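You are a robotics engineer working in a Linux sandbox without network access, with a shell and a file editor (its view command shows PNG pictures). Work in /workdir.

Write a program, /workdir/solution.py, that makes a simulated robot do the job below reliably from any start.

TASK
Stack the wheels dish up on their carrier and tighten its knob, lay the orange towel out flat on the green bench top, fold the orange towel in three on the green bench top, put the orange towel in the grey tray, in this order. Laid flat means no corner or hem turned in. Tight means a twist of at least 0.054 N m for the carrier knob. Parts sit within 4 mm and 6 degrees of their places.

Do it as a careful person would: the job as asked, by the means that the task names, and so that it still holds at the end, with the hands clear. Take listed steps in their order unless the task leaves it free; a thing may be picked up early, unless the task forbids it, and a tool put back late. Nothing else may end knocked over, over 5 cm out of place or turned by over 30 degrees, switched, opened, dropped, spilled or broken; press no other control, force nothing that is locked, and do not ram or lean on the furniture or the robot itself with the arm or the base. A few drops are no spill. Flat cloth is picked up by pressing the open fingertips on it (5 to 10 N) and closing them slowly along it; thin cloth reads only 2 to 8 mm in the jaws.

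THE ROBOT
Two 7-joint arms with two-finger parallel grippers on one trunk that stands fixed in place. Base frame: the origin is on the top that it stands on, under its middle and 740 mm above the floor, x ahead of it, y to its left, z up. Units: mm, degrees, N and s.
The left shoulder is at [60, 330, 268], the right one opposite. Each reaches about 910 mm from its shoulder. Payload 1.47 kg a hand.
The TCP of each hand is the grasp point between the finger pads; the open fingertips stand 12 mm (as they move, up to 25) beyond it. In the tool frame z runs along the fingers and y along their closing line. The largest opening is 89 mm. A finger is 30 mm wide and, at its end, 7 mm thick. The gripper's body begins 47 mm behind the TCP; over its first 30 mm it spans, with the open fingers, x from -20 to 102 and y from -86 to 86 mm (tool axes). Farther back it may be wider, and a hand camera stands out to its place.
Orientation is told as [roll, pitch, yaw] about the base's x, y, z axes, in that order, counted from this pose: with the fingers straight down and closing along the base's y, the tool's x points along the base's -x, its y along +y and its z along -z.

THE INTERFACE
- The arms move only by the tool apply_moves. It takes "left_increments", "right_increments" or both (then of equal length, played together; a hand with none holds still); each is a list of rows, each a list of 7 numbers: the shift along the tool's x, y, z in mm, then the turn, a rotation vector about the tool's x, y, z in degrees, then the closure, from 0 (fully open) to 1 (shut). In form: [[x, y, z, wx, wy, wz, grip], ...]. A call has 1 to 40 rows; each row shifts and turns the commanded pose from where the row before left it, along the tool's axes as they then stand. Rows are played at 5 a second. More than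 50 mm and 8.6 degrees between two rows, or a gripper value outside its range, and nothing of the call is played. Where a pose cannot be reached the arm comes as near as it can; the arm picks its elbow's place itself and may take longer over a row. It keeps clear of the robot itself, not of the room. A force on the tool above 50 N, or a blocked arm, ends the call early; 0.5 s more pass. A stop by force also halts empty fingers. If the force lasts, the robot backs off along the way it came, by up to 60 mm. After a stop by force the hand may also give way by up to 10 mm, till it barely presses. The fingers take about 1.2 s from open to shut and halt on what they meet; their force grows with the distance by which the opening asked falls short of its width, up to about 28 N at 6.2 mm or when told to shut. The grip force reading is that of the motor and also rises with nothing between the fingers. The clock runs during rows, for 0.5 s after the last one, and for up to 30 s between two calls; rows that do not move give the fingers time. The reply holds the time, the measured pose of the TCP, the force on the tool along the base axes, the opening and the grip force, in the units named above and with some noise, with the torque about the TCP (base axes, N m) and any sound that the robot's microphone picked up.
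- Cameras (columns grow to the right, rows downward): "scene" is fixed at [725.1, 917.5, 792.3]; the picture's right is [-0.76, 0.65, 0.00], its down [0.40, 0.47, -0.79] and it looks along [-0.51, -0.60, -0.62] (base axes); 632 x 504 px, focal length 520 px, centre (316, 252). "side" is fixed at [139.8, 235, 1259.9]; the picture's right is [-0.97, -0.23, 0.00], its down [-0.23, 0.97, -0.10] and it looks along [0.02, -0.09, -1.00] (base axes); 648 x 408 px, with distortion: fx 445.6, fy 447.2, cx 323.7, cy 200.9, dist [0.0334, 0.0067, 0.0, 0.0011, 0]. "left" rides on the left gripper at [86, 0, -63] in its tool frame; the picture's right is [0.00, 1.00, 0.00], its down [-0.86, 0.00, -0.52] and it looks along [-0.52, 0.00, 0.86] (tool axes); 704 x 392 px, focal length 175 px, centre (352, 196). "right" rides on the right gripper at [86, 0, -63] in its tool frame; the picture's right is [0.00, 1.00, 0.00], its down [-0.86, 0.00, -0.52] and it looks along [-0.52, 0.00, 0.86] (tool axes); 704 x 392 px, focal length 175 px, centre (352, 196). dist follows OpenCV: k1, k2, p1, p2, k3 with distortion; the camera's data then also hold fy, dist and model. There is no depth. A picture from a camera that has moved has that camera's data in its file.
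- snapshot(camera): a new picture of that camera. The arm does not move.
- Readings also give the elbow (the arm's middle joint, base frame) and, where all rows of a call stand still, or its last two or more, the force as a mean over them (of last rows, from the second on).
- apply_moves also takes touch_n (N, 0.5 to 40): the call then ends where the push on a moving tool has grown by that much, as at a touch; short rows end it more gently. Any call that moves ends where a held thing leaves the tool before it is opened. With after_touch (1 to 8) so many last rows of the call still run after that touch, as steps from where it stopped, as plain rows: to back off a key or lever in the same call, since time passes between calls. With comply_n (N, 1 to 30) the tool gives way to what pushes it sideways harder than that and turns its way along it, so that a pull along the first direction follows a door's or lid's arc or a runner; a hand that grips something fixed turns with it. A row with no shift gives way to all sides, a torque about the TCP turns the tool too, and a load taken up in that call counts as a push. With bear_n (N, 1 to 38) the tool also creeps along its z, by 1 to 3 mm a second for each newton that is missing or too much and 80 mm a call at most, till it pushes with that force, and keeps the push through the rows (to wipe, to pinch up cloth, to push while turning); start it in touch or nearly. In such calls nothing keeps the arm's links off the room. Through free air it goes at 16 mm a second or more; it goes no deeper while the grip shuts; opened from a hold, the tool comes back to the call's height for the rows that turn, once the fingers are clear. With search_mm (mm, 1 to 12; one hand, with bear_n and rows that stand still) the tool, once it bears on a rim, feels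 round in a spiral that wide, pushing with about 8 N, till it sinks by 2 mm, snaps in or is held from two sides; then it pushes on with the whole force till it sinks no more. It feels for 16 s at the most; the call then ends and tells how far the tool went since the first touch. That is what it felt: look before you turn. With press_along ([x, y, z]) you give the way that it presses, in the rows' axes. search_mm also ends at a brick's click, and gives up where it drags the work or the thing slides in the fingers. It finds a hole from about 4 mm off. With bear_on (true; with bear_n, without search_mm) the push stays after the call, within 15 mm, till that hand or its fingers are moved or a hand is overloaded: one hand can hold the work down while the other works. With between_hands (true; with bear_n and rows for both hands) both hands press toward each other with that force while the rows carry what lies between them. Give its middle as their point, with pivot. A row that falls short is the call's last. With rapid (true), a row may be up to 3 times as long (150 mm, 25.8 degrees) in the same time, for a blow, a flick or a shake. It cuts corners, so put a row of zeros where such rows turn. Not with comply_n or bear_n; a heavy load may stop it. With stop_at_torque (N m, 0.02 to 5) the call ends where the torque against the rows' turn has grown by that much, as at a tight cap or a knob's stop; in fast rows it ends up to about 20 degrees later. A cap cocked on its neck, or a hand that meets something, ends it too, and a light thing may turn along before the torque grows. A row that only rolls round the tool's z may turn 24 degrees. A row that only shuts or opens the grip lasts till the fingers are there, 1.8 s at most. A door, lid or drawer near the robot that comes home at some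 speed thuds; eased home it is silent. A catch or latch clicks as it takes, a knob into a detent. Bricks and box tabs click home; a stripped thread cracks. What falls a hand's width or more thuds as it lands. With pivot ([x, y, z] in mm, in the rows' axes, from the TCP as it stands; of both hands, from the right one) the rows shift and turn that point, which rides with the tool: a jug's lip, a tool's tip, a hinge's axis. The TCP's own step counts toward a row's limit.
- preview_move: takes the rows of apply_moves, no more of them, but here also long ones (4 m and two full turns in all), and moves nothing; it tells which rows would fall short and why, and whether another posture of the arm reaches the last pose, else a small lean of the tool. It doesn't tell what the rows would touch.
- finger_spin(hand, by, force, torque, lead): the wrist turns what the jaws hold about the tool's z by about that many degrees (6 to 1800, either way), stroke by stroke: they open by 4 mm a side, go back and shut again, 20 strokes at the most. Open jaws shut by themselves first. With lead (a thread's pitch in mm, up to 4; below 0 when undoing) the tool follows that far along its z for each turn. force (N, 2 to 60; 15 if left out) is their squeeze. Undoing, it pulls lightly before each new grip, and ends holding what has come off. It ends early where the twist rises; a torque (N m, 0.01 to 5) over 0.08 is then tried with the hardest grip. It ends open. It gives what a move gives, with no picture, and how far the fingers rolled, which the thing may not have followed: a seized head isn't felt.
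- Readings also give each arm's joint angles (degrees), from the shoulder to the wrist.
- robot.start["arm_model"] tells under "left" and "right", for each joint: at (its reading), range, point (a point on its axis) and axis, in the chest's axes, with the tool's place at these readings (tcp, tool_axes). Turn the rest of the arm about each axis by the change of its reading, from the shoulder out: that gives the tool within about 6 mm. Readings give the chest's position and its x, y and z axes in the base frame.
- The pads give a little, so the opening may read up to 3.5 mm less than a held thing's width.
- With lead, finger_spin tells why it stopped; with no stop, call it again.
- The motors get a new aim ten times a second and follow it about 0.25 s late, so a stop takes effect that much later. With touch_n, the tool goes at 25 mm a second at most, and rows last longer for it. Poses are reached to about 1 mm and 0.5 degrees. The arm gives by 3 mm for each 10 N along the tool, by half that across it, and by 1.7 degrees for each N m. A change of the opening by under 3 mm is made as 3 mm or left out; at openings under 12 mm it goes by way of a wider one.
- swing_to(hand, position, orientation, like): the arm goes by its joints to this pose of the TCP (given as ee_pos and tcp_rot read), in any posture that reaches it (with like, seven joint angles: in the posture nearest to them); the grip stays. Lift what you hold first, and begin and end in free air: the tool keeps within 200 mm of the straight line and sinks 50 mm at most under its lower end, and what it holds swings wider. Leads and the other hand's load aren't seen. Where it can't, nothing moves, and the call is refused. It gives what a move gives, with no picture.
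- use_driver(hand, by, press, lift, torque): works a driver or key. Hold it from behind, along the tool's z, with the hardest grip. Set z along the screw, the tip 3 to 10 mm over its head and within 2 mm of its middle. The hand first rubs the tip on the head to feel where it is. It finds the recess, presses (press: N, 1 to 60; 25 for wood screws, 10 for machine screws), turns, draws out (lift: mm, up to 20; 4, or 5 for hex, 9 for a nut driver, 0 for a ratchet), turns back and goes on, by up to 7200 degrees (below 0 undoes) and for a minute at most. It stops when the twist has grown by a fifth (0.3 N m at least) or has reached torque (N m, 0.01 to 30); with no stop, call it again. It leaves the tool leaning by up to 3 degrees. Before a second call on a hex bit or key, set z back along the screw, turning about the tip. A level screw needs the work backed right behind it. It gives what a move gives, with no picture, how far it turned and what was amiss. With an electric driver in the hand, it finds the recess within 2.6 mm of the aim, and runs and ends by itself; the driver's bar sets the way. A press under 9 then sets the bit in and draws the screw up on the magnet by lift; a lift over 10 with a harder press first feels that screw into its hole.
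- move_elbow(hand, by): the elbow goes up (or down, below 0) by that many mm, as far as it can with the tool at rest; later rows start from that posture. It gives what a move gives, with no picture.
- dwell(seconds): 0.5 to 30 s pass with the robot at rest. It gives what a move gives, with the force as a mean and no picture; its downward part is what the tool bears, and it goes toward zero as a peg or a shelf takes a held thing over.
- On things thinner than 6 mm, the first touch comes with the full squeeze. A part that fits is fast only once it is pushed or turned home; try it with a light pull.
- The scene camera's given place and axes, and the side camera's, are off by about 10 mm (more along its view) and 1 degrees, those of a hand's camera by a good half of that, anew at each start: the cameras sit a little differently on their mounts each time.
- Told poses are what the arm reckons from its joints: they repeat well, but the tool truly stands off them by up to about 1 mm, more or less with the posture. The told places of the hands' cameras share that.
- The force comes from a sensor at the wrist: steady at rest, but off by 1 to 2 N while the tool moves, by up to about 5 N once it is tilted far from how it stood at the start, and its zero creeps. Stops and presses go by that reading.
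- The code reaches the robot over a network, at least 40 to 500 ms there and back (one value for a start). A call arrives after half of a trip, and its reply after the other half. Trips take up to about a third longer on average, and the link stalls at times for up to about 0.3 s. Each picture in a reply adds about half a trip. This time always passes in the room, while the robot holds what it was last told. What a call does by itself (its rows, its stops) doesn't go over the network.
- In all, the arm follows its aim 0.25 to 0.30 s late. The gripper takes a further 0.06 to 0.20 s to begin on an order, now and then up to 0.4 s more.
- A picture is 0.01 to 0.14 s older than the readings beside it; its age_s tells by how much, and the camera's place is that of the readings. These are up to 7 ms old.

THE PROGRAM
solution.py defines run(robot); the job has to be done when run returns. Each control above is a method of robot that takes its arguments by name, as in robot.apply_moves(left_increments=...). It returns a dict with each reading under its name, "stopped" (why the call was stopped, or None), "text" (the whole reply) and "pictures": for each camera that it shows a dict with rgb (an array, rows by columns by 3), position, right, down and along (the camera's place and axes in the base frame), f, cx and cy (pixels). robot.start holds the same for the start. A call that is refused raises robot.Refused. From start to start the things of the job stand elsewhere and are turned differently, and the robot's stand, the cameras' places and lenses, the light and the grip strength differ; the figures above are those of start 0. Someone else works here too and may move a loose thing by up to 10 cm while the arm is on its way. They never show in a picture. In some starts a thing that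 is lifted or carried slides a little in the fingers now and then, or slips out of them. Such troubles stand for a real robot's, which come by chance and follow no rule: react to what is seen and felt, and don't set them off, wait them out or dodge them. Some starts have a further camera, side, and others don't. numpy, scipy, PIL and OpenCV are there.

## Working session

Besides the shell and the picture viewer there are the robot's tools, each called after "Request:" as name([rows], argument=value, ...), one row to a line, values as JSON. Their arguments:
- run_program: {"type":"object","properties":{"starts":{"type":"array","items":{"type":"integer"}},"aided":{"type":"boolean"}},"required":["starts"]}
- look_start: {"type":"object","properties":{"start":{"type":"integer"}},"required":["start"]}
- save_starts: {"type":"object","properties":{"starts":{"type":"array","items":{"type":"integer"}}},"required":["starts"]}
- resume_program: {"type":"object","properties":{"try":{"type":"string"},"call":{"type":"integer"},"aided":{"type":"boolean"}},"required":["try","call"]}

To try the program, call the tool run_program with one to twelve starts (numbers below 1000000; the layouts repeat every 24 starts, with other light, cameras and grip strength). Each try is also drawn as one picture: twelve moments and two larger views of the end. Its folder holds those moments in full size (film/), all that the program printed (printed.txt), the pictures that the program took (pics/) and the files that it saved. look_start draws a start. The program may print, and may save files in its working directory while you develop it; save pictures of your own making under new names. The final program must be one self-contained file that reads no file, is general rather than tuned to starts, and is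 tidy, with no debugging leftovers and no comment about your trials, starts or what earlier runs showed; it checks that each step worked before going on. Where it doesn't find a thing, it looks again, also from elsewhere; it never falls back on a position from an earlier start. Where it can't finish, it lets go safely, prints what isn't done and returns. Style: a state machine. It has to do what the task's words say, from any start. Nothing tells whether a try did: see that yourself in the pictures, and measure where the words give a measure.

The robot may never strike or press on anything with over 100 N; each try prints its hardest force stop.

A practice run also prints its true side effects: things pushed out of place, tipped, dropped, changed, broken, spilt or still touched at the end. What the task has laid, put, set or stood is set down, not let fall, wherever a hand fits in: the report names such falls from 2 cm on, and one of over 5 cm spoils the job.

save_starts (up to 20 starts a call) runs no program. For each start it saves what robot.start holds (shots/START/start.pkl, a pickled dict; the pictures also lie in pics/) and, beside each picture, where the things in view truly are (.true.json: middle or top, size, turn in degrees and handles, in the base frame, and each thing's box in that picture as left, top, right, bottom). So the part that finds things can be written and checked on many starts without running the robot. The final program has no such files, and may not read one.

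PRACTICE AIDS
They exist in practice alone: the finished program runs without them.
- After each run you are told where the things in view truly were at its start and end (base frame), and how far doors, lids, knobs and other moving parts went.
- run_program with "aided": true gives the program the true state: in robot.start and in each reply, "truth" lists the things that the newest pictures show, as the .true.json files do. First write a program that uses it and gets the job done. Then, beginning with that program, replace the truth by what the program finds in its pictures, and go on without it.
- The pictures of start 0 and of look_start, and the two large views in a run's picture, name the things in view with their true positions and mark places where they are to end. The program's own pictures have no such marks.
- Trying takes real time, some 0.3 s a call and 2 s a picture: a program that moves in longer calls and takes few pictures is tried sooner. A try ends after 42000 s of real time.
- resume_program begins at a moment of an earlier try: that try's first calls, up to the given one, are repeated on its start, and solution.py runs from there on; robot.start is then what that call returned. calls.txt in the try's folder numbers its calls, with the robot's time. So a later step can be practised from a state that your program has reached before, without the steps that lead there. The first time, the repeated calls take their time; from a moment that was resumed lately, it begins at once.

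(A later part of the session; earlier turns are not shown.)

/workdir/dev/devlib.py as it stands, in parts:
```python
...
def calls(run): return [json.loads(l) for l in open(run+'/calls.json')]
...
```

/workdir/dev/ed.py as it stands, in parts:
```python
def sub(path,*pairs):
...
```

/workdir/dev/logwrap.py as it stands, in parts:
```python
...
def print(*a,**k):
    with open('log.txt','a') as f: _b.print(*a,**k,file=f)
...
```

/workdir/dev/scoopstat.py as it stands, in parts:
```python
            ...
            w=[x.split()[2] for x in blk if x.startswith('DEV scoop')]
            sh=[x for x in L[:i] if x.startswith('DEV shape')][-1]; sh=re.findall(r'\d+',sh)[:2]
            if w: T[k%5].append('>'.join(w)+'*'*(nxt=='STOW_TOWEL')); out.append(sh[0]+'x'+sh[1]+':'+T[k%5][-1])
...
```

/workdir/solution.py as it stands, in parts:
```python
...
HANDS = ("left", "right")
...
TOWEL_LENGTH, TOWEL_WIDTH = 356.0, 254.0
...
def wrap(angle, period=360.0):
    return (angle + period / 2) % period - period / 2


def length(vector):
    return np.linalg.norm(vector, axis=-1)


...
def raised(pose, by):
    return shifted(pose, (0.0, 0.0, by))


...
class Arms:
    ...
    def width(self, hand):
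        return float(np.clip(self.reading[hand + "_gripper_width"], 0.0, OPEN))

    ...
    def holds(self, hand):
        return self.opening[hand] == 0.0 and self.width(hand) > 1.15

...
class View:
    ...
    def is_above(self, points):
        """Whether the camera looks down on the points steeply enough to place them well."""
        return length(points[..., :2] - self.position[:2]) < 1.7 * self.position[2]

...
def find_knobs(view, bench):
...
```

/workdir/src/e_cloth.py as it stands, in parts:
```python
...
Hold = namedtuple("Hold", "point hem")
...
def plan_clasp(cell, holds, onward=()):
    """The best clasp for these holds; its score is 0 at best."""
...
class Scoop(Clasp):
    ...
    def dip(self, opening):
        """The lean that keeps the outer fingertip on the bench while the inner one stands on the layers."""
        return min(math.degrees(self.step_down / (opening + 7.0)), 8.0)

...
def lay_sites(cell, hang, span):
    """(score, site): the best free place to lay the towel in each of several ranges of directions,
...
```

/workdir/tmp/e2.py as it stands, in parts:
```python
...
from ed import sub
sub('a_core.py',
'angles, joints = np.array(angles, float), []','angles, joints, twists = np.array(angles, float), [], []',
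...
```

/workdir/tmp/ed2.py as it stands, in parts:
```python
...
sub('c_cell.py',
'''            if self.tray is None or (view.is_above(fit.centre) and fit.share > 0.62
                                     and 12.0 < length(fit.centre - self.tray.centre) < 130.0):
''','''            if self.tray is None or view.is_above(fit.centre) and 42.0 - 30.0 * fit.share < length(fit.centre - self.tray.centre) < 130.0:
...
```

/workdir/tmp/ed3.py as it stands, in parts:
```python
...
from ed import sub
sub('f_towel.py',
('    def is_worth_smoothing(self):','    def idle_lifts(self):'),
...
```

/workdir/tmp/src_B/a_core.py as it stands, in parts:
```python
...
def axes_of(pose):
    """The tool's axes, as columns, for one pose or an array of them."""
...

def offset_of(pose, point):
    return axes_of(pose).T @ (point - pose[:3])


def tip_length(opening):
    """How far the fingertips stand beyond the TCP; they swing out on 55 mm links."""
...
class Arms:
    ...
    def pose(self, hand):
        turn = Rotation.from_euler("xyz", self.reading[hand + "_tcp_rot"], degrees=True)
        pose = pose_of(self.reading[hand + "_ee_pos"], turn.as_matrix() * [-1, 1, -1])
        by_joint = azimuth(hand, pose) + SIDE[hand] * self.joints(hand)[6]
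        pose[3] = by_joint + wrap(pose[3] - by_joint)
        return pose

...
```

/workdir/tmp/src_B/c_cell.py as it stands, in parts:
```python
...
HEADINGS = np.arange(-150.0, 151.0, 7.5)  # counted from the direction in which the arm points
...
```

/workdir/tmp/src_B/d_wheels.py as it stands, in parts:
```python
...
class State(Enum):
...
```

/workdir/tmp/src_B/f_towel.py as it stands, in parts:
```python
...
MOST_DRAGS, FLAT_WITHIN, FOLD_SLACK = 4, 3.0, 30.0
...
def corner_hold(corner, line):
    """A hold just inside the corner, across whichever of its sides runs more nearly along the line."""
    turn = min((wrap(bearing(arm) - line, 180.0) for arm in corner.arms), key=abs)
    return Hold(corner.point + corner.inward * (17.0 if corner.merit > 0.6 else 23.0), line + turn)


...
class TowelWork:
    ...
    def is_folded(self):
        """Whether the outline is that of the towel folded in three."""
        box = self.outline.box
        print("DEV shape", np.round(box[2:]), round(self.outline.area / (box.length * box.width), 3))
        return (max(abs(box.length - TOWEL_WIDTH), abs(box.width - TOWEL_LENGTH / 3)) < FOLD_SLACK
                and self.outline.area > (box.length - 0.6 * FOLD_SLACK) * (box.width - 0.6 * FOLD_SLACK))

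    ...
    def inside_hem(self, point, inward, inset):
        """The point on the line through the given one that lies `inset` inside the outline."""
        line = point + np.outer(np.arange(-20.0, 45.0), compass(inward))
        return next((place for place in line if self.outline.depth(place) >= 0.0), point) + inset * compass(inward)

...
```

```bash
cd /workdir; cat src/d_wheels.py
```

```text
# ------------------------------------------------------------------------- the wheels and knob

class State(Enum):
    SURVEY = auto()
    CHECK_CARRIER = auto()
    RETRIEVE_WHEEL = auto()
    PICK_PART = auto()
    TURN_OVER = auto()
    SET_ASIDE = auto()
    BRING_OVER_ROD = auto()
    THREAD_WHEEL = auto()
    TAKE_OFF_WHEEL = auto()
    START_KNOB = auto()
    TIGHTEN_KNOB = auto()
    CHECK_TOWEL = auto()
    LIFT_TOWEL = auto()
    REGAIN_TOWEL = auto()
    LAY_TOWEL = auto()
    SMOOTH_TOWEL = auto()
    FOLD_TOWEL = auto()
    SCOOP_TOWEL = auto()
    STOW_TOWEL = auto()
    CHECK_TRAY = auto()
    FREE_HANDS = auto()
    DONE = auto()


# A kind of part: its size, where its middle lies in the jaws, and how wide they open round it.
Part = namedtuple("Part", "name radius height offset opening mask")
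WHEEL = Part("wheel", WHEEL_RADIUS, WHEEL_HEIGHT, (-1.0, 0.0, 18.5), OPEN, View.hub_mask)
KNOB = Part("knob", KNOB_RADIUS, KNOB_HEIGHT, (0.0, 0.0, 20.0), 62.0, View.knob_mask)
Grasp = namedtuple("Grasp", "part hand tilt")

ROD_CLEARING_TILT = 22.0  # lets the rod pass the palm while the lower two wheels go down
ANY_TILT = (0.0, 11.0, -12.0, ROD_CLEARING_TILT, -25.0, 32.0)
BORE_LEVEL = ROD_TOP - 22.0  # of a wheel's underside, when the rod has passed its hollow back and meets the dish
KNOB_TORQUE = 0.08
KNOB_GRIP_LEVEL = STACK_TOP + 32.0  # keeps the fingertips off the top wheel
THREAD_TURNS = 6.3
TURNING_TILTS = np.linspace(-52.0, 33.0, 5)

# A loose part that is not upright: by how many quarter turns, and the bearing of its axis if that is known.
Toppled = namedtuple("Toppled", "part place quarters axis", defaults=(None,))


def grasp_offset(grasp):
    """Where the part's middle lies in the tool frame; a steep grasp keeps the fingertips off the bench."""
    part, slant = grasp.part, math.radians(abs(grasp.tilt))
    deepest = (part.height / 2 - 2.5 - 15.0 * math.sin(slant)) / math.cos(slant)
    return part.offset[:2] + (max(part.offset[2], tip_length(2 * part.radius) - deepest),)


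def grasp_pose(grasp, place, bottom, heading):
    """The pose(s) that hold the part level over the place, with its underside at the given height."""
    middle = at_height(place, bottom + grasp.part.height / 2)
    return pose_holding(middle, grasp_offset(grasp), heading, compass(heading) * grasp.tilt)


def quarter_turn(part, place, heading, is_lying):
    """The poses that tip a part a quarter turn about the closing line, held by the corners of the fingertips."""
    flat, slant = part.height / 2, math.radians(-TURNING_TILTS[0])
    before, after = (part.radius, flat) if is_lying else (flat, part.radius)
    to_corner = min((before - 2.5 - 3.5 * math.cos(slant)) / math.sin(slant), 15.0)
    offset = (to_corner - 15.0, 0.0, tip_length(2 * part.radius) - 3.5)
    heights = (before, *[part.radius + 12.0] * 3, after + 6.0)
    return np.stack([pose_holding(at_height(place, z), offset, heading, compass(heading) * tilt)
                     for z, tilt in zip(heights, TURNING_TILTS)])


def attempt_key(grasp, place):
    return (grasp, *np.round(place / 40.0))


class CarrierWork:
    """The states that stack the wheels and screw the knob down."""

    def __init__(self, cell):
        self.cell, self.arms = cell, cell.arms
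        self.grasp = self.picked_at = self.toppled = None
        self.attempts = Counter()  # of each grasp at each place, since the last part went on
        self.knob_is_on = self.knob_is_tight = False

    # Planning.

    def best_heading(self, grasp, place, bottoms):
        """(room, heading) for holding the part over the place at each of the heights."""
        headings = azimuth(grasp.hand, place) + HEADINGS
        present = self.arms.aim[grasp.hand][3]
        headings[np.abs(headings - present).argmin()] = np.clip(present, headings[0], headings[-1])
        poses = np.stack([grasp_pose(grasp, place, bottom, headings) for bottom in bottoms])
        blocks = self.cell.blocks(but=place)
        room = Body(grasp.hand, poses, grasp.part.opening).room(blocks).min(0)
        score = np.minimum(room, 24.0) - 0.02 * np.abs(headings - present)
        if self.cell.towel is not None:
            heap = Block(self.cell.towel, 140.0, 60.0)
            score += 0.1 * np.minimum(heap.distance(point_on(poses[0], CAMERA)) - 30.0, 0.0)
        return room[score.argmax()], headings[score.argmax()]

    def pick_heading(self, grasp, place):
        return self.best_heading(grasp, place, (0.0, 50.0))

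    def seat(self):
        return FOOT_HEIGHT + self.cell.stacked * WHEEL_HEIGHT

    def rod_heading(self, grasp):
        return self.best_heading(grasp, self.cell.carrier, (self.seat(), ROD_TOP + 20.0))

    def plan_turn(self, toppled):
        """(room, hand, heading) for turning a part over where it lies; the wrist swings best across the arm."""
        options = []
        for hand in HANDS:
            headings = azimuth(hand, toppled.place) + HEADINGS
            poses = np.concatenate([quarter_turn(toppled.part, toppled.place, headings, is_lying) for is_lying in (False, True)])
            room = Body(hand, poses, toppled.part.opening).room(self.cell.blocks(but=toppled.place)).min(0)
            room -= np.maximum(60.0 - np.abs(HEADINGS), 0.0)
            if toppled.axis is not None:
                room -= np.maximum(np.abs(wrap(headings - toppled.axis, 180.0)) - 15.0, 0.0)
            if self.cell.towel is not None:
                room = np.minimum(room, length(point_on(poses[-1], CAMERA)[:, :2] - self.cell.towel) - 120.0)
            score = np.minimum(room, 6.0) - 0.1 * np.abs(np.abs(HEADINGS) - 105.0)
            score -= 0.02 * abs(length(toppled.place - SHOULDER[hand][:2]) - 450.0)
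            options.append((score.max(), room[score.argmax()], hand, headings[score.argmax()]))
        return max(options)[1:]

    def tilts_for_rod(self):
        if self.cell.stacked == WHEEL_COUNT:
            return (0.0,)
        return (ROD_CLEARING_TILT,) if self.cell.stacked < 2 else ANY_TILT[:-1]

    def choose_spot(self):
        """A free spot where the held part can be set down, and taken up again for the rod."""
        cell, part = self.cell, self.grasp.part
        onward = max((Grasp(part, hand, tilt) for hand in HANDS for tilt in self.tilts_for_rod()),
                     key=lambda grasp: self.rod_heading(grasp)[0])
        spots = level_grid((130.0, -260.0), (471.0, 521.0), 20.0, 0.0).reshape(-1, 3)[:, :2]
        free = cell.clearance(spots)
        if cell.towel is not None:
            free = np.minimum(free, length(spots - cell.towel) - 140.0)
        reach = np.maximum(*[np.abs(length(spots - SHOULDER[grasp.hand][:2]) - 450.0) for grasp in (self.grasp, onward)])
        merit = np.minimum(free, 85.0) - 0.03 * length(spots - MID_BENCH) - 0.5 * np.maximum(reach - 190.0, 0.0)

        def room(spot):
            turning = self.plan_turn(self.toppled._replace(place=spot, axis=None))[0] + 5.0 if self.toppled else math.inf
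            return min(self.pick_heading(self.grasp, spot)[0], self.pick_heading(onward, spot)[0], turning, 10.0)

        return max(spots[np.argsort(-merit)[:15]], key=room)

    def choose_grasp(self):
        """(grasp, place, whether the part can go to the rod in that grasp)."""
        part, places = (KNOB, [self.cell.knob]) if self.cell.stacked == WHEEL_COUNT else (WHEEL, self.cell.wheels)
        grasps = [Grasp(part, hand, tilt) for hand in HANDS for tilt in ANY_TILT]
        at_rod = {grasp: self.rod_heading(grasp)[0] for grasp in grasps if grasp.tilt in self.tilts_for_rod()}
        enough = min(max(at_rod.values()) - 1.0, 6.0)
        options = []
        for grasp in grasps:
            for place in places:
                room = self.pick_heading(grasp, place)[0]
                direct = at_rod.get(grasp, -math.inf) >= enough and room >= 4.0
                score = (100.0 * direct + min(room, at_rod[grasp] if direct else room, 20.0) - 0.1 * abs(grasp.tilt)
                         - 0.01 * length(place - self.cell.carrier) - 0.005 * length(place - self.arms.aim[grasp.hand][:2])
                         - 60.0 * max(self.attempts[attempt_key(grasp, place)] - 1, 0))
                options += [(score, grasp, place, direct)] * int(room > -12.0)
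        if not options:
            raise Setback(f"the {part.name} is out of reach")
        return max(options, key=lambda option: option[0])[1:]

    def stray_grasps(self, middle, axes):
        """(merit, grasp, pose) for the best heading of each grasp, turned to the attitude of a stray wheel."""
        blocks = self.cell.blocks() + [Block(middle[:2], 500.0, -4.0)]
        for hand, tilt, turn in product(HANDS, ANY_TILT, (axes, axes * (1, -1, -1))):
            grasp, ahead = Grasp(WHEEL, hand, tilt), azimuth(hand, middle)
            poses = np.array([pose_of(middle + turn @ pose[:3], turn @ axes_of(pose))
                              for pose in grasp_pose(grasp, (0.0, 0.0), -WHEEL_HEIGHT / 2, np.arange(0.0, 360.0, 10.0))])
            poses[:, 3] = ahead + wrap(poses[:, 3] - ahead)
            room = Body(hand, np.stack([poses, backed_off(poses, 45.0)]), OPEN).room(blocks).min(0)
            lean = length(poses[:, 4:])
            merit = (np.minimum(room, 10.0) + 4.0 * np.minimum(room, 0.0) - 0.3 * lean - 3.0 * np.maximum(lean - 62.0, 0.0)
                     - 0.1 * np.abs(poses[:, 4:] @ compass(ahead)) - 15.0 * self.attempts[attempt_key(grasp, middle[:2])])
            yield merit.max(), grasp, poses[merit.argmax()]

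    # Sensing.

    def holds_part(self):
        grasp = self.grasp
        least = grasp and (grasp.part.height if self.toppled else 2 * grasp.part.radius)
        return bool(grasp) and self.arms.holds(grasp.hand) and least - 5.0 < self.arms.width(grasp.hand) < 2 * grasp.part.radius + 5.0

    def place_in_jaws(self, view):
        """The pixel in the middle of the held part's coloured face."""
        face = point_on(self.arms.pose(self.grasp.hand), np.add(grasp_offset(self.grasp), (0, 0, -10)))
        return patch_middle(self.grasp.part.mask(view), view.project(face))

    def underside(self):
        return point_on(self.arms.pose(self.grasp.hand), grasp_offset(self.grasp))[2] - self.grasp.part.height / 2

    def lower_to(self, bottom, step, force):
        hand = self.grasp.hand
        drop = self.underside() - bottom + self.arms.aim[hand][2] - self.arms.pose(hand)[2]
        return self.arms.move(hand, raised(self.arms.aim[hand], -drop), step=step, touch_n=force)

    def find_rod(self, level):
        """Dab the part down at places round the aim until it sinks past this level, with the rod in its bore."""
        hand, tip_level = self.grasp.hand, level
        over = raised(self.arms.aim[hand], max(level + 5.0 - self.underside(), 1.0))
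        near, far = compass(np.arange(0.0, 720.0, 144.0)), compass(np.arange(30.0, 360.0, 45.0))
        for offset in [(0.0, 0.0), *(1.3 * near), *(2.4 * far), (0.0, 0.0)]:
            self.arms.move(hand, shifted(over, offset))
            touched = self.lower_to(level - 9.0, 1.5, 5.0)
            print("DEV dab", self.underside().round(1))
            if not self.holds_part() or self.grasp.part is KNOB and not touched:
                return False
            if self.underside() < tip_level - 2.5:
                return True
            tip_level = np.clip(self.underside(), tip_level, level + 2.0)
        return False

    def let_go(self, rise):
        hand, opening = self.grasp.hand, min(2 * self.grasp.part.radius + 22.0, OPEN)
        self.arms.move(hand, self.arms.aim[hand], raised(self.arms.aim[hand], rise), opening=opening, step=25.0)

    # States.

    def check_carrier(self):
        cell = self.cell
        view = cell.look_down_on([cell.carrier], 205.0, hands=[self.grasp.hand] if self.grasp else HANDS)
        if not cell.see_carrier(view):
            raise Setback("the carrier is not where it was")
        self.knob_is_on = any(ring_share(view, view.knob_mask(), cell.carrier, 10.0, STACK_TOP + KNOB_HEIGHT + rise) > 0.7
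                              for rise in (0.0, 8.0)) and cell.stacked == WHEEL_COUNT
        if self.knob_is_on:
            return State.CHECK_TOWEL if self.knob_is_tight else State.TIGHTEN_KNOB
        cell.stacked, self.knob_is_tight = count_stack(view, cell.carrier), False
        if cell.stacked + len(cell.wheels) < WHEEL_COUNT and cell.strays:
            return State.RETRIEVE_WHEEL
        if cell.stacked < WHEEL_COUNT and not cell.wheels:
            raise Setback("no loose wheel is in view")
        if cell.stacked == WHEEL_COUNT and cell.knob is None:
            raise Setback("the knob is not in view")
        return State.PICK_PART

    def retrieve_wheel(self):
        """Take up a wheel that has fallen on its edge or onto something, so as to set it down level."""
        cell, arms = self.cell, self.arms
        stray = cell.see_stray(cell.strays.pop(0))
        if stray is None:
            return State.CHECK_CARRIER
        merit, self.grasp, pose = max(self.stray_grasps(*stray), key=lambda option: option[0])
        print("DEV retrieve", round(merit), self.grasp[1:], pose.round())
        if merit < -80.0:
            raise Setback("the fallen wheel is out of reach")
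        hand, self.toppled = self.grasp.hand, None
        self.attempts[attempt_key(self.grasp, stray[0][:2])] += 1
        cell.go({hand: raised(backed_off(pose, 45.0), 60.0)}, opening=OPEN)
        arms.settle(hand, backed_off(pose, 45.0))
        arms.move(hand, backed_off(arms.aim[hand], -45.0), step=5.0, touch_n=4.0)
        arms.grip(hand, 0.0)
        arms.move(hand, raised(backed_off(arms.aim[hand], 10.0), 15.0), raised(backed_off(pose, 20.0), 110.0), step=12.0)
        return State.SET_ASIDE

    def pick_part(self):
        cell, arms = self.cell, self.arms
        grasp, place, direct = self.choose_grasp()
        part, hand = grasp.part, grasp.hand
        heading = self.pick_heading(grasp, place)[1]
        self.attempts[attempt_key(grasp, place)] += 1
        cell.go({hand: grasp_pose(grasp, place, 42.0, heading)}, opening=part.opening)
        seen, quarters = (cell.see_wheel if part is WHEEL else cell.see_knob)(hand, place)
        if length(seen - place) > 9.0:
            return State.PICK_PART
        axis = self.toppled.axis if self.toppled and quarters == 1 else None
        self.toppled = Toppled(part, seen, quarters, axis) if quarters else None
        if self.toppled and (part is WHEEL or grasp.tilt == 0.0) and self.plan_turn(self.toppled)[0] > 0.0:
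            return State.TURN_OVER
        self.grasp, pose = grasp, grasp_pose(grasp, seen, 0.0, heading)
        arms.settle(hand, raised(pose, 24.0))
        if arms.move(hand, raised(arms.aim[hand], -24.0), step=5.0, touch_n=4.0):
            arms.move(hand, raised(pose, 42.0))
            return State.PICK_PART
        arms.grip(hand, 0.0)
        if not self.holds_part():
            self.let_go(42.0)
            return State.PICK_PART
        self.picked_at = self.place_in_jaws(cell.look(hand))
        cell.forget(seen)
        arms.move(hand, raised(pose, 50.0), step=20.0)
        return State.BRING_OVER_ROD if direct and not self.toppled else State.SET_ASIDE

    def turn_over(self):
        """Tip a toppled part on by quarter turns, setting it down between the open jaws after each."""
        arms, (part, place, quarters, _) = self.arms, self.toppled
        _, hand, heading = self.plan_turn(self.toppled)
        self.grasp, self.toppled = Grasp(part, hand, 0.0), None
        turns = [quarter_turn(part, place, heading, is_lying) for is_lying in (False, True)[-quarters:]]
        print("DEV turn", hand, round(heading - azimuth(hand, place)), quarters, place.round())
        self.cell.go({hand: raised(turns[0][0], 45.0)}, opening=part.opening)
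        self.attempts.clear()
        for poses in turns:
            arms.settle(hand, raised(poses[0], 30.0 if poses is turns[0] else 8.0))
            arms.move(hand, raised(arms.aim[hand], poses[0][2] - arms.pose(hand)[2]), step=4.0, touch_n=4.0)
            arms.grip(hand, 0.0)
            print("DEV turn width", arms.width(hand))
            if not self.holds_part():
                self.toppled = Toppled(part, place, 1, heading + 90.0)
                break
            if arms.move(hand, raised(poses[0], 12.0), *poses[1:], step=10.0, turn=6.0):
                break
            arms.move(hand, raised(poses[-1], -9.0), step=1.5, touch_n=3.0)
            arms.move(hand, arms.aim[hand], raised(poses[2], -6.0), opening=2 * part.radius + 14.0)
        arms.move(hand, arms.aim[hand], raised(arms.aim[hand], 50.0), opening=part.opening, step=25.0)
        return State.CHECK_CARRIER

    def set_aside(self):
        """Set the part down, to take it up anew."""
        if not self.holds_part():
            raise Setback(f"the {self.grasp.part.name} slipped out")
        cell, grasp, spot = self.cell, self.grasp, self.choose_spot()
        cell.go({grasp.hand: grasp_pose(grasp, spot, 45.0, self.pick_heading(grasp, spot)[1])}, load=grasp.part.radius)
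        self.lower_to(12.0, 5.0, 6.0)
        self.lower_to(-8.0, 2.0, 3.0)
        self.let_go(60.0)
        if grasp.part is WHEEL:
            cell.wheels.append(spot)
        else:
            cell.knob = spot
        self.toppled = None
        return State.CHECK_CARRIER

    def bring_over_rod(self):
        if not self.holds_part():
            raise Setback(f"the {self.grasp.part.name} slipped out")
        cell, grasp = self.cell, self.grasp
        expected, heading = cell.carrier, self.rod_heading(grasp)[1]
        cell.go({grasp.hand: grasp_pose(grasp, expected, ROD_TOP + 24.0, heading)}, load=grasp.part.radius)
        view = cell.look(grasp.hand)
        slid = length(self.place_in_jaws(view) - self.picked_at)
        print("DEV slid", slid, self.picked_at)
        if slid > 3.0 + 0.5 * len(self.attempts) ** 1.5 or not cell.see_carrier(view):
            return State.SET_ASIDE
        if length(cell.carrier - expected) > 9.0:
            return State.BRING_OVER_ROD
        self.arms.settle(grasp.hand, grasp_pose(grasp, cell.carrier, ROD_TOP + 5.0, heading))
        return State.THREAD_WHEEL if grasp.part is WHEEL else State.START_KNOB

    def thread_wheel(self):
        """Lower the wheel down the rod, and push only with the rod in its bore. It is let go a hair above
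        its seat, since a tyre that is pressed on the stack may spring askew."""
        cell, arms, hand, seat = self.cell, self.arms, self.grasp.hand, self.seat()
        over_rod = arms.aim[hand][2] + 19.0
        is_on = not self.lower_to(BORE_LEVEL - 9.0, 3.0, 4.0) or self.holds_part() and self.find_rod(BORE_LEVEL)
        for force in (10.0, 14.0, 18.0, 22.0):
            if is_on and self.holds_part() and self.underside() > seat + 8.0:
                self.lower_to(seat + 5.0, 5.0, force)
        if is_on and self.holds_part() and self.lower_to(seat + 2.5, 1.5, 4.0):
            arms.move(hand, raised(arms.aim[hand], 2.0))
        if not self.holds_part():
            self.let_go(over_rod - arms.aim[hand][2])
            raise Setback("the wheel slipped out")
        print("DEV seat", round(self.underside() - seat, 1))
        if not is_on or self.underside() > seat + 12.0:
            arms.move(hand, raised(arms.aim[hand], over_rod - arms.aim[hand][2]), step=10.0)
            return State.SET_ASIDE
        self.let_go(over_rod - arms.aim[hand][2])
        self.attempts.clear()
        view = cell.look(hand)
        if cell.see_carrier(view) and hangs_askew(view, cell.carrier, cell.stacked + 1):
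            return State.TAKE_OFF_WHEEL
        return State.CHECK_CARRIER

    def take_off_wheel(self):
        """Draw the wheel that hangs askew off the rod again."""
        arms, hand = self.arms, self.grasp.hand
        over_rod = arms.aim[hand]
        arms.grip(hand, WHEEL.opening)
        self.lower_to(self.seat() + 6.0, 5.0, 4.0)
        arms.grip(hand, 0.0)
        arms.move(hand, over_rod, step=5.0)
        return State.SET_ASIDE

    def start_knob(self):
        """Set the knob on the rod and run it most of the way down, in long strokes of the wrist."""
        arms, hand = self.arms, self.grasp.hand
        last, first = self.stroke_range(hand, arms.aim[hand])
        self.roll_to(first, arms.aim[hand][2])
        if not self.find_rod(ROD_TOP):
            arms.move(hand, raised(arms.aim[hand], 32.0))
            return State.SET_ASIDE
        to_turn = 360.0 * (THREAD_TURNS - 0.5)
        while True:
            stroke = min(first - last, to_turn)
            to_turn -= stroke
            stopped = self.roll_to(first - stroke, arms.aim[hand][2] - THREAD_PITCH * stroke / 360.0,
                                   stop_at_torque=2.0 * KNOB_TORQUE)
            arms.grip(hand, 2 * KNOB_RADIUS + 15.0)
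            if stopped or min(stroke, to_turn) < 45.0:
                return State.TIGHTEN_KNOB
            self.roll_to(first, max(arms.aim[hand][2], KNOB_GRIP_LEVEL))
            arms.grip(hand, 0.0)
            if not self.holds_part():
                self.let_go(40.0)
                raise Setback("the knob came off the rod")

    def tighten_knob(self):
        cell, arms = self.cell, self.arms
        self.grasp = self.grasp if self.grasp and self.grasp.part is KNOB else max(
            (Grasp(KNOB, hand, 0.0) for hand in HANDS), key=lambda grasp: self.rod_heading(grasp)[0])
        hand = self.grasp.hand
        if length(arms.aim[hand][:2] - cell.carrier) > 4.0 or self.underside() > ROD_TOP + 10.0:
            over = grasp_pose(self.grasp, cell.carrier, ROD_TOP + 30.0, self.rod_heading(self.grasp)[1])
            cell.go({hand: over}, opening=KNOB.opening)
            arms.settle(hand, over)
            self.lower_to(STACK_TOP + 3.0, 5.0, 4.0)
        self.roll_to(np.mean(self.stroke_range(hand, arms.aim[hand])), KNOB_GRIP_LEVEL)
        reply = cell.robot.finger_spin(hand=hand, by=900, force=15, torque=KNOB_TORQUE, lead=THREAD_PITCH)
        arms.take_over(reply, hand)
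        self.knob_is_tight = "twist" in (reply["stopped"] or "")
        self.let_go(40.0)
        return State.CHECK_CARRIER

    def stroke_range(self, hand, pose):
        """The least and greatest heading to which the upright hand can roll freely at this pose."""
        turns = np.arange(-360.0, 361.0, 6.0)
        poses = np.tile(pose, (len(turns), 1))
        poses[:, 3] += turns
        room = Body(hand, poses, 2 * KNOB_RADIUS + 15.0).room(self.cell.blocks(but=self.cell.carrier))
        barred = turns[room < min(room[len(turns) // 2] - 10.0, 8.0)]
        return pose[3] + barred[barred < 0].max() + 6.0, pose[3] + barred[barred > 0].min() - 6.0

    def roll_to(self, heading, z, **options):
        pose = self.arms.aim[self.grasp.hand].copy()
        pose[2:4] = z, heading
        return self.arms.move(self.grasp.hand, pose, turn=23.0, rapid=True, **options)
```

```bash
cd /workdir; python3 - <<'EOF'
import sys; sys.path.insert(0,'dev')
from devlib import *
for s in (32,34,38,40,31,39):
    C=calls(f'runs/053_start{s}')
    for i,c in enumerate(C):
        if c['name']=='finger_spin':
            print(s,c['n'],c['r']['stopped'],'|',[l for l in c['r']['text'].split('\n') if 'roll' in l or 'twist' in l][:2])
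            print('   before:',[(d['n'],(d['r'].get('stopped') or '')[:70]) for d in C[i-22:i] if d['r'].get('stopped') and 'torque' in d['r']['stopped']])
EOF
cat dev/knob.py | head -20 | cut -c1-200; ls runs/053_start40
```

```text
32 198 the twist at the wrist rose to the torque asked for | ['fingers rolled: 63.0', 'stopped: the twist at the wrist rose to the torque asked for']
   before: []
34 178 the twist at the wrist rose to the torque asked for | ['fingers rolled: 63.0', 'stopped: the twist at the wrist rose to the torque asked for']
   before: []
38 140 the twist at the wrist rose to the torque asked for | ['fingers rolled: 373.0', 'stopped: the twist at the wrist rose to the torque asked for']
   before: []
40 147 the twist at the wrist rose to the torque asked for | ['fingers rolled: 111.0', 'stopped: the twist at the wrist rose to the torque asked for']
   before: []
31 136 the twist at the wrist rose to the torque asked for | ['fingers rolled: 63.0', 'stopped: the twist at the wrist rose to the torque asked for']
   before: []
39 141 the twist at the wrist rose to the torque asked for | ['fingers rolled: 63.0', 'stopped: the twist at the wrist rose to the torque asked for']
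   before: []
"""knob.py RUNS: every knob start: touch height, true offset, first stroke"""
import sys; sys.path.insert(0,'/workdir/dev')
from devlib import *
for R in sys.argv[1:]:
  for f in sorted(glob.glob(f'/workdir/runs/{R}_start*/calls.json')):
    run=os.path.dirname(f); C=calls(run); by={c['n']:c for c in C}
    for l in open(run+'/log.txt'):
        w=l.split()
        if w[:2]!=['DEV','START_KNOB']: continue
        n=int(w[2]); snap=[c for c in C if c['n']<n and c['name']=='snapshot'][-1]; h=snap['kw']['camera']; before=by[snap['n']-1]['r']
        T={t['name']:t for t in snap['r'].get('truth',[]) if 'centre' in t}
        t=[c for c in C if c['n']>n and c['kw'].get('touch_n')][0]; s=by[t['n']+1]['r']; t_=t['r']
        off=''
        if 'carrier knob' in T and 'wheel carrier' in T:
            k=np.array(T['carrier knob']['centre']); rel=k-before[h+'_ee_pos']; off='true off %s knobz %.1f tilt %s'%((np.array(t_[h+'_ee_pos'])[:2]+rel[:2]-T['wheel carrier']['centre'][:2]).round(1),
        est=np.array(l.replace('[',' ').replace(']',' ').split()[5:7],float)
        thud='thud' in by[t['n']+2]['r']['text']
        print(os.path.basename(run),n,h[0],'touch z',t_[h+'_ee_pos'][2],(t_['stopped'] or '')[11:16],'tcp-est',(np.array(t_[h+'_ee_pos'])[:2]-est).round(1),'| stroke z',s[h+'_ee_pos'][2],'F',s[h+'_con
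calls.json
calls.txt
film
film.png
log.txt
pics
printed.txt
solution.py
states.pkl
```

```bash
cd /workdir; for r in 038 040 053; do for f in runs/${r}_start*/log.txt; do grep -A2 "DEV CHECK_TRAY" $f | grep "DEV shape" | sed 's/DEV shape//; s/[].[]/ /g' | awk '{printf "%sx%s ",$1,$2}'; done; echo; done; for r in 038 040 053; do for f in runs/${r}_start*/log.txt; do awk '/DEV FOLD_TOWEL/{f=1} f&&/DEV shape/{print; f=0}' $f | sed 's/DEV shape//; s/[].[]/ /g' | awk '{printf "%sx%s ",$1,$2}'; done; echo; done
```

```text
259x128 264x142 257x127 264x125 268x131 266x125 271x128 265x127 269x140 267x125 261x127 259x135 
275x132 263x122 262x126 259x124 267x135 264x131 266x126 277x144 257x124 267x134 269x134 267x134 
263x122 267x124 271x127 255x128 264x127 268x136 259x123 262x126 263x128 259x124 230x130 261x127 
261x119 261x121 265x118 261x120 261x117 262x118 260x119 262x118 276x125 260x117 257x118 260x119 
266x127 261x118 262x118 262x118 274x134 270x128 277x124 266x121 280x136 278x128 262x118 257x117 273x123 264x117 263x119 
260x118 264x126 261x119 262x118 262x120 261x120 272x125 259x117 262x120 265x123 261x118 271x117 262x119 
```

```bash
cd /workdir; python3 - <<'EOF'
import sys; sys.path.insert(0,'dev')
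from ed import sub
sub('f_towel.py','''        """Whether the outline is that of the towel folded in three."""''','''        """Whether the outline is that of the towel folded in three, with neither end tucked under."""''',
'''        return (max(abs(box.length - TOWEL_WIDTH), abs(box.width - TOWEL_LENGTH / 3)) < FOLD_SLACK
''','''        return (-12.0 < box.length - TOWEL_WIDTH < FOLD_SLACK and abs(box.width - TOWEL_LENGTH / 3) < FOLD_SLACK
''')
EOF
dev/build.sh final; python3 - <<'EOF'
import ast,re,collections
src=open('/workdir/solution.py').read(); t=ast.parse(src)
names=set()
for n in ast.walk(t):
    if isinstance(n,(ast.FunctionDef,ast.ClassDef)): names.add(n.name)
for n in t.body:
    if isinstance(n,ast.Assign):
        for x in ast.walk(n.targets[0]):
            if isinstance(x,ast.Name): names.add(x.id)
for n in ast.walk(t):
    if isinstance(n,ast.Attribute) and isinstance(n.ctx,ast.Store): names.add(n.attr)
print('used once:',[n for n in names if len(re.findall(r'\b'+n+r'\b',src))<2])
for f in ast.walk(t):
    if isinstance(f,ast.FunctionDef):
        st=collections.Counter(); ld=set()
        for x in ast.walk(f):
            if isinstance(x,ast.Name): (ld.add(x.id) if isinstance(x.ctx,ast.Load) else st.update([x.id]))
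        un=[k for k in st if k not in ld and k!='_']+[a.arg for a in f.args.args if a.arg not in ld and a.arg!='self']
        if un: print(f.name,un)
print('longest',max(map(len,src.split('\n'))),sum(len(l)>130 for l in src.split('\n')))
print([l for l in src.split('\n') if re.search(r'DEV|open\(|truth|start \d|trial|debug',l)])
EOF
grep -n "print(" solution.py
```

```text
2520 solution.py
used once: ['offset_of']
longest 152 15
[]
2484:            print(f"{state.name}: {trouble}")
2515:            print(f"The arms are not parked: {trouble}")
2516:        print("Not done: " + ", ".join(self.undone()) if self.undone() else "The job is done.")
```

```bash
cd /workdir; python3 - <<'EOF'
import sys; sys.path.insert(0,'dev')
from ed import sub
sub('a_core.py','''def offset_of(pose, point):
    return axes_of(pose).T @ (point - pose[:3])


''','')
EOF
dev/build.sh final; awk 'length>130{print FILENAME": "FNR": "$0}' src/*.py | grep -v DEV; cat src/b_vision.py | sed -n 330,476p
```

```text
2516 solution.py
src/c_cell.py: 138:                               for shift in level_grid((-120, -120), (161, 121), 40.0, 0.0).reshape(-1, 3)[:, :2] for roll in HEADINGS])
src/c_cell.py: 239:         self.knob = min((fit.centre for fit in find_knobs(view, self.bench)), key=lambda place: length(place - near), default=None)
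src/c_cell.py: 267:             if self.tray is None or view.is_above(fit.centre) and 42.0 - 30.0 * fit.share < length(fit.centre - self.tray.centre) < 130.0:
src/d_wheels.py: 188:         return bool(grasp) and self.arms.holds(grasp.hand) and least - 5.0 < self.arms.width(grasp.hand) < 2 * grasp.part.radius + 5.0
src/e_cloth.py: 246:         poses = [pose_holding(pin, self.inner_tip(width), aim[3], lean + self.dip(width) * outward) for width in np.maximum(openings, 7.0)]
src/e_cloth.py: 292:     profile = np.array([(0.0, 1.08, drag + 36.0), (0.0, 1.01, drag + 30.0), (0.21, 0.9, drag), (0.36, 0.8, drag), (0.6, 0.6, drag),
src/e_cloth.py: 305:     profile = np.array([(-45.0, hang + 45.0), (-45.0, hang - 100.0), (60.0, hang - 130.0), (0.55 * hang, 0.4 * hang), (0.85 * hang, 0.2 * hang)])
src/e_cloth.py: 307:     return np.vstack([np.column_stack([places, profile[:, 1], np.broadcast_to(end[3:], places.shape)]), raised(lay[-2], 20.0), lay[-2:]])
src/f_towel.py: 11: # The two corners of a short hem, the bluntness of the worse, and by how many mm the hem misses lying flat (below 0 where it does).
src/f_towel.py: 54:         (5.0, 25.0), (50.0, 60.0), (110.0, 92.0), (travel - 74.0, 80.0), (travel - 39.0, 57.0), (travel - 12.0, 27.0), (travel, 8.0))]
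src/f_towel.py: 161:                 pairs.append((merit + for_edge * (outer_side(middle, line, centre) > 0.0), corner_hold(one, line), corner_hold(two, line)))
src/f_towel.py: 197:                 clasp = plan_clasp(self.cell, {hand: Hold(self.inside_hem(ends[hand], inward, inset), hem) for hand in HANDS}, onward)
src/f_towel.py: 244:         lays = [lay._replace(merit=score + lay.merit) for score, site in lay_sites(self.cell, *size) for lay in self.lay_options(site)]
src/f_towel.py: 270:         lay = lay_stations(cell.tray.centre + 7.0 * compass(way), way, ahead + wrap(way - ahead), 0.0, TOWEL_WIDTH, scoop.gathered, 56.0)
src/z_run.py: 6: MOST_VISITS = {State.FREE_HANDS: 20, State.RETRIEVE_WHEEL: 10, State.SET_ASIDE: 14, State.TURN_OVER: 14, State.TAKE_OFF_WHEEL: 6, State.TIGHTEN_KNOB: 6,


def tray_walls(tray):
    sides = ((TRAY_LENGTH, TRAY_WIDTH), (TRAY_WIDTH, TRAY_LENGTH)) * 2
    return [Block(tray.centre + compass(tray.angle + 90.0 * index) * (across / 2 - 2.5), 3.0, TRAY_HEIGHT,
                  (2.5, along / 2), tray.angle + 90.0 * index) for index, (across, along) in enumerate(sides)]


def find_trays(view, bench):
    cell = 6.0
    grid = level_grid(bench.low, bench.high, cell, TRAY_HEIGHT - 5)
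    grey = ~view.bench_mask() & (view.green > 40) & (np.abs(view.red - view.blue) < 0.3 * view.green)
    evidence = view.sample(grey + 0.6 * view.towel_mask() - view.bench_mask(), grid, 0.0) * (bench.margin(grid) > 0)
    best = (-math.inf, None, None)
    for angle in np.arange(-90.0, 90.0, 4.0):
        match = shape_match(evidence, tray_outline(Fit((0, 0), angle, 0.0, 0.0)), cell)
        if match.max() > best[0]:
            best = (match.max(), grid.reshape(-1, 3)[match.argmax()], angle)
    fit = fit_prism(view, -150 * view.greenness() / (view.green + 20), oblong_rim(TRAY_LENGTH, TRAY_WIDTH),
                    (0.0, TRAY_HEIGHT), best[1], best[2], reach=20.0)
    return [fit] if best[0] > 1.1 and fit.share > 0.5 and abs(fit.grown) < 8.0 else []


Corner = namedtuple("Corner", "point inward angle arms merit index")
Oblong = namedtuple("Oblong", "centre angle length width")


def oblong_corners(oblong, inset=0.0):
    """Far left, far right, near left and near right corner, looking along the oblong's angle."""
    half = np.array([oblong.length, oblong.width]) / 2 - inset
    return oblong.centre + turned(np.array([(1, 1), (1, -1), (-1, 1), (-1, -1)]) * half, oblong.angle)


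class Outline:
    """The towel's outline in plan, counterclockwise, as one view shows it."""

    STEP = 2.0

    def __init__(self, view, near, z=2.0):
        grid = level_grid(near - 330.0, near + 330.0, 1.0, z)
        mask = (view.sample(view.warmth(), grid, -1.0) > 0.12).astype(np.uint8)
        loops = cv2.findContours(mask, cv2.RETR_EXTERNAL, cv2.CHAIN_APPROX_NONE)[0]
        loop = max(loops, key=cv2.contourArea, default=None)
        if loop is None or cv2.contourArea(loop) < 6000.0:
            raise Setback("the towel is not where it was")
        closed = np.concatenate([loop[:1, 0], loop[::-1, 0]]) + grid[0, 0, :2]
        run = np.concatenate([[0.0], np.cumsum(length(np.diff(closed, axis=0)))])
        points = np.stack([np.interp(np.arange(0.0, run[-1], self.STEP), run, axis) for axis in closed.T], -1)
        self.points = (np.roll(points, 1, 0) + 2 * points + np.roll(points, -1, 0)) / 4
        self.area = cv2.contourArea(loop)
        self.is_whole = view.shows(np.column_stack([points, np.full(len(points), z)])).all()
        centre, sides, angle = cv2.minAreaRect(self.points.astype(np.float32))
        self.box = Oblong(np.array(centre), wrap(angle + 90.0 * (sides[1] > sides[0]), 180.0), max(sides), min(sides))

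    def depth(self, point):
        """How far inside the outline the point lies."""
        return cv2.pointPolygonTest(self.points.astype(np.float32), tuple(map(float, point[:2])), True)

    def tip(self, way):
        """The point that lies farthest along the bearing."""
        return self.points[(self.points @ compass(way)).argmax()]

    def bluntness(self, way):
        """How far the cloth falls short of the square corner that the two sides would make along this diagonal."""
        tip, sides = self.tip(way), compass(way + np.array([-45.0, 45.0]))
        lack = ((self.points[length(self.points - tip) < 60.0] - tip) @ sides.T).max(0) @ sides
        return lack @ compass(way)

    def shortfalls(self, one, two):
        """How far the outline falls short of the straight line between two of its points, all along it."""
        return np.array([-self.depth(point) for point in resampled([one, two], 25)])

    def is_still_in(self, view, near):
        """Whether a later view shows this outline around the given point."""
        points = level_grid(near - 48.0, near + 49.0, 6.0, 2.0).reshape(-1, 3)
        depths = np.array([self.depth(point) for point in points])
        parallax = 8.0 if self.area > 0.85 * self.box.length * self.box.width else 18.0
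        telling = view.shows(points) & (np.abs(depths) > parallax)
        cloth = view.sample(view.towel_mask(), points, 0.0) > 0.5
        return cloth[telling & (depths > 0)].sum() >= 0.75 * (telling & (depths > 0)).sum() and (
            cloth[telling & (depths < 0)].sum() <= 0.3 * (telling & (depths < 0)).sum())

    def corners(self):
        """The tips of the outline; their merit is near 1 where they look like a corner of the cloth."""
        points = self.points
        turn = wrap(bearing(np.roll(points, -9, 0) - points) - bearing(points - np.roll(points, 9, 0)))
        peaks = (turn > 32.0) & (turn == np.max([np.roll(turn, by) for by in range(-8, 9)], axis=0))
        corners = []
        for index in np.flatnonzero(peaks):
            sides = [points[(index + way * np.arange(2, 46)) % len(points)] for way in (1, -1)]
            arms = [unit(side[10] - side[1]) for side in sides]
            straight = [self.straight_run(side) for side in sides]
            angle = (bearing(arms[1]) - bearing(arms[0])) % 360.0
            merit = math.exp(-((angle - 88.0) / 26.0) ** 2) * (0.3 + 0.4 * min(straight) + 0.3 * max(straight))
            corners.append(Corner(points[index], compass(bearing(arms[0]) + angle / 2), angle, arms, merit, index))
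        return corners

    @staticmethod
    def straight_run(side):
        """The part of a stretch of outline that runs straight from its start."""
        for end in range(4, len(side)):
            if np.abs((side[:end] - side[0]) @ turned(unit(side[end] - side[0]), 90.0)).max() > 2.5:
                return end / len(side)
        return 1.0


class HandEye:
    """Works out how the hand cameras really sit, from hubs seen from several poses."""

    SPREAD = np.array([6.0, 6.0, 8.0, 0.8, 0.8, 0.8])

    def __init__(self):
        self.mount = {hand: np.zeros(6) for hand in HANDS}
        self.marks = {hand: [] for hand in HANDS}
        self.sightings = {hand: [] for hand in HANDS}

    def is_known(self, hand):
        return len(self.sightings[hand]) >= 2 * len(self.marks[hand]) + 2

    def learn(self, hand, view, fits):
        marks = self.marks[hand]
        for fit in fits:
            if fit.share < 0.85:
                continue
            gate = (0.03 if self.is_known(hand) else 0.12) * length(at_height(fit.centre, 0) - view.position)
            gaps = [length(mark - fit.centre) for mark in marks] + [gate]
            index = int(np.argmin(gaps))
            if index == len(marks):
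                marks.append(fit.centre)
            pixel = view.project(at_height(fit.centre, HUB_HEIGHT))
            self.sightings[hand].append((index, *told_place(view.picture), pixel))
        if len(self.sightings[hand]) > len(marks):
            self.solve(hand, view)

    def solve(self, hand, lens):
        index, positions, axes, pixels = (np.array(column) for column in zip(*self.sightings[hand]))

        def misses(unknowns):
            places, turns = mounted(positions, axes, unknowns[:6])
            hubs = np.column_stack([unknowns[6:].reshape(-1, 2)[index], np.full(len(index), HUB_HEIGHT)])
            local = ((hubs - places)[:, None] @ turns)[:, 0]
            miss = (lens.middle + lens.focal * local[:, :2] / local[:, 2:] - pixels) / (0.25 + 40.0 / local[:, 2:])
            return np.concatenate([miss.ravel(), unknowns[:6] / self.SPREAD])

        guess = np.concatenate([self.mount[hand], np.ravel(self.marks[hand])])
        answer = least_squares(misses, guess, loss="soft_l1", f_scale=2.0, max_nfev=25).x
        self.mount[hand], self.marks[hand] = answer[:6], list(answer[6:].reshape(-1, 2))
```

```bash
cd /workdir; cp solution.py tmp/before.py; python3 - <<'EOF'
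import sys; sys.path.insert(0,'dev')
from ed import sub
sub('c_cell.py','.reshape(-1, 3)[:, :2] for roll in HEADINGS])','.reshape(-1, 3)[:, :2]\n                              for roll in HEADINGS])',
 'find_knobs(view, self.bench)), key=lambda place: length(place - near), default=None)','find_knobs(view, self.bench)),\n                        key=lambda place: length(place - near), default=None)',
 'if self.tray is None or view.is_above(fit.centre) and 42.0 - 30.0 * fit.share < length(fit.centre - self.tray.centre) < 130.0:',
 'if self.tray is None or (view.is_above(fit.centre)\n                                     and 42.0 - 30.0 * fit.share < length(fit.centre - self.tray.centre) < 130.0):')
sub('d_wheels.py','return bool(grasp) and self.arms.holds(grasp.hand) and least - 5.0 < self.arms.width(grasp.hand) < 2 * grasp.part.radius + 5.0',
 'return (bool(grasp) and self.arms.holds(grasp.hand)\n                and least - 5.0 < self.arms.width(grasp.hand) < 2 * grasp.part.radius + 5.0)')
sub('e_cloth.py','lean + self.dip(width) * outward) for width in','lean + self.dip(width) * outward)\n                 for width in',
 '''(0.21, 0.9, drag), (0.36, 0.8, drag), (0.6, 0.6, drag),
                        (0.78,''','''(0.21, 0.9, drag), (0.36, 0.8, drag),
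                        (0.6, 0.6, drag), (0.78,''',
 '(60.0, hang - 130.0), (0.55 * hang','(60.0, hang - 130.0),\n                        (0.55 * hang',
 'np.broadcast_to(end[3:], places.shape)]), raised(lay[-2], 20.0)','np.broadcast_to(end[3:], places.shape)]),\n                      raised(lay[-2], 20.0)')
sub('f_towel.py','# The two corners of a short hem, the bluntness of the worse, and by how many mm the hem misses lying flat (below 0 where it does).',
 '# The two corners of a short hem, the bluntness of the worse, and by how many mm the hem misses\n# lying flat, which is below 0 where it does.',
 '(travel - 74.0, 80.0), (travel - 39.0','(travel - 74.0, 80.0),\n        (travel - 39.0',
 '> 0.0), corner_hold(one, line), corner_hold(two, line)))','> 0.0),\n                              corner_hold(one, line), corner_hold(two, line)))',
 'clasp = plan_clasp(self.cell, {hand: Hold(self.inside_hem(ends[hand], inward, inset), hem) for hand in HANDS}, onward)',
 'clasp = plan_clasp(self.cell, {hand: Hold(self.inside_hem(ends[hand], inward, inset), hem)\n                                               for hand in HANDS}, onward)',
 'lay.merit) for score, site in lay_sites(self.cell, *size) for lay','lay.merit)\n                for score, site in lay_sites(self.cell, *size) for lay',
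 'ahead + wrap(way - ahead), 0.0, TOWEL_WIDTH, scoop.gathered','ahead + wrap(way - ahead), 0.0,\n                           TOWEL_WIDTH, scoop.gathered')
sub('z_run.py','''State.TURN_OVER: 14, State.TAKE_OFF_WHEEL: 6, State.TIGHTEN_KNOB: 6,
               State.LIFT_TOWEL: 36, State.LAY_TOWEL: 60, State.SMOOTH''','''State.TURN_OVER: 14,
               State.TAKE_OFF_WHEEL: 6, State.TIGHTEN_KNOB: 6, State.LIFT_TOWEL: 36, State.LAY_TOWEL: 60,
               State.SMOOTH''')
EOF
dev/build.sh final; python3 -c "
import ast
print(ast.dump(ast.parse(open('solution.py').read()))==ast.dump(ast.parse(open('tmp/before.py').read())))"; awk 'length>130' solution.py | wc -l; cp solution.py tmp/final_B.py; rm -rf tmp/src_B; cp -r src tmp/src_B; timeout 200 python3 dev/dry.py q 8 | cut -c1-200
```

```text
2530 solution.py
True
0
8 DONE 10 calls 60 elbows 1 t 129 cpu 10 -0.1 same -2.7 -5.4 [231@0 w-180 EDGE] D35/0 F0/0/205 0.0 Sright 90 0 [ -3. 172.] 0.0 0.0 -2.2 
```

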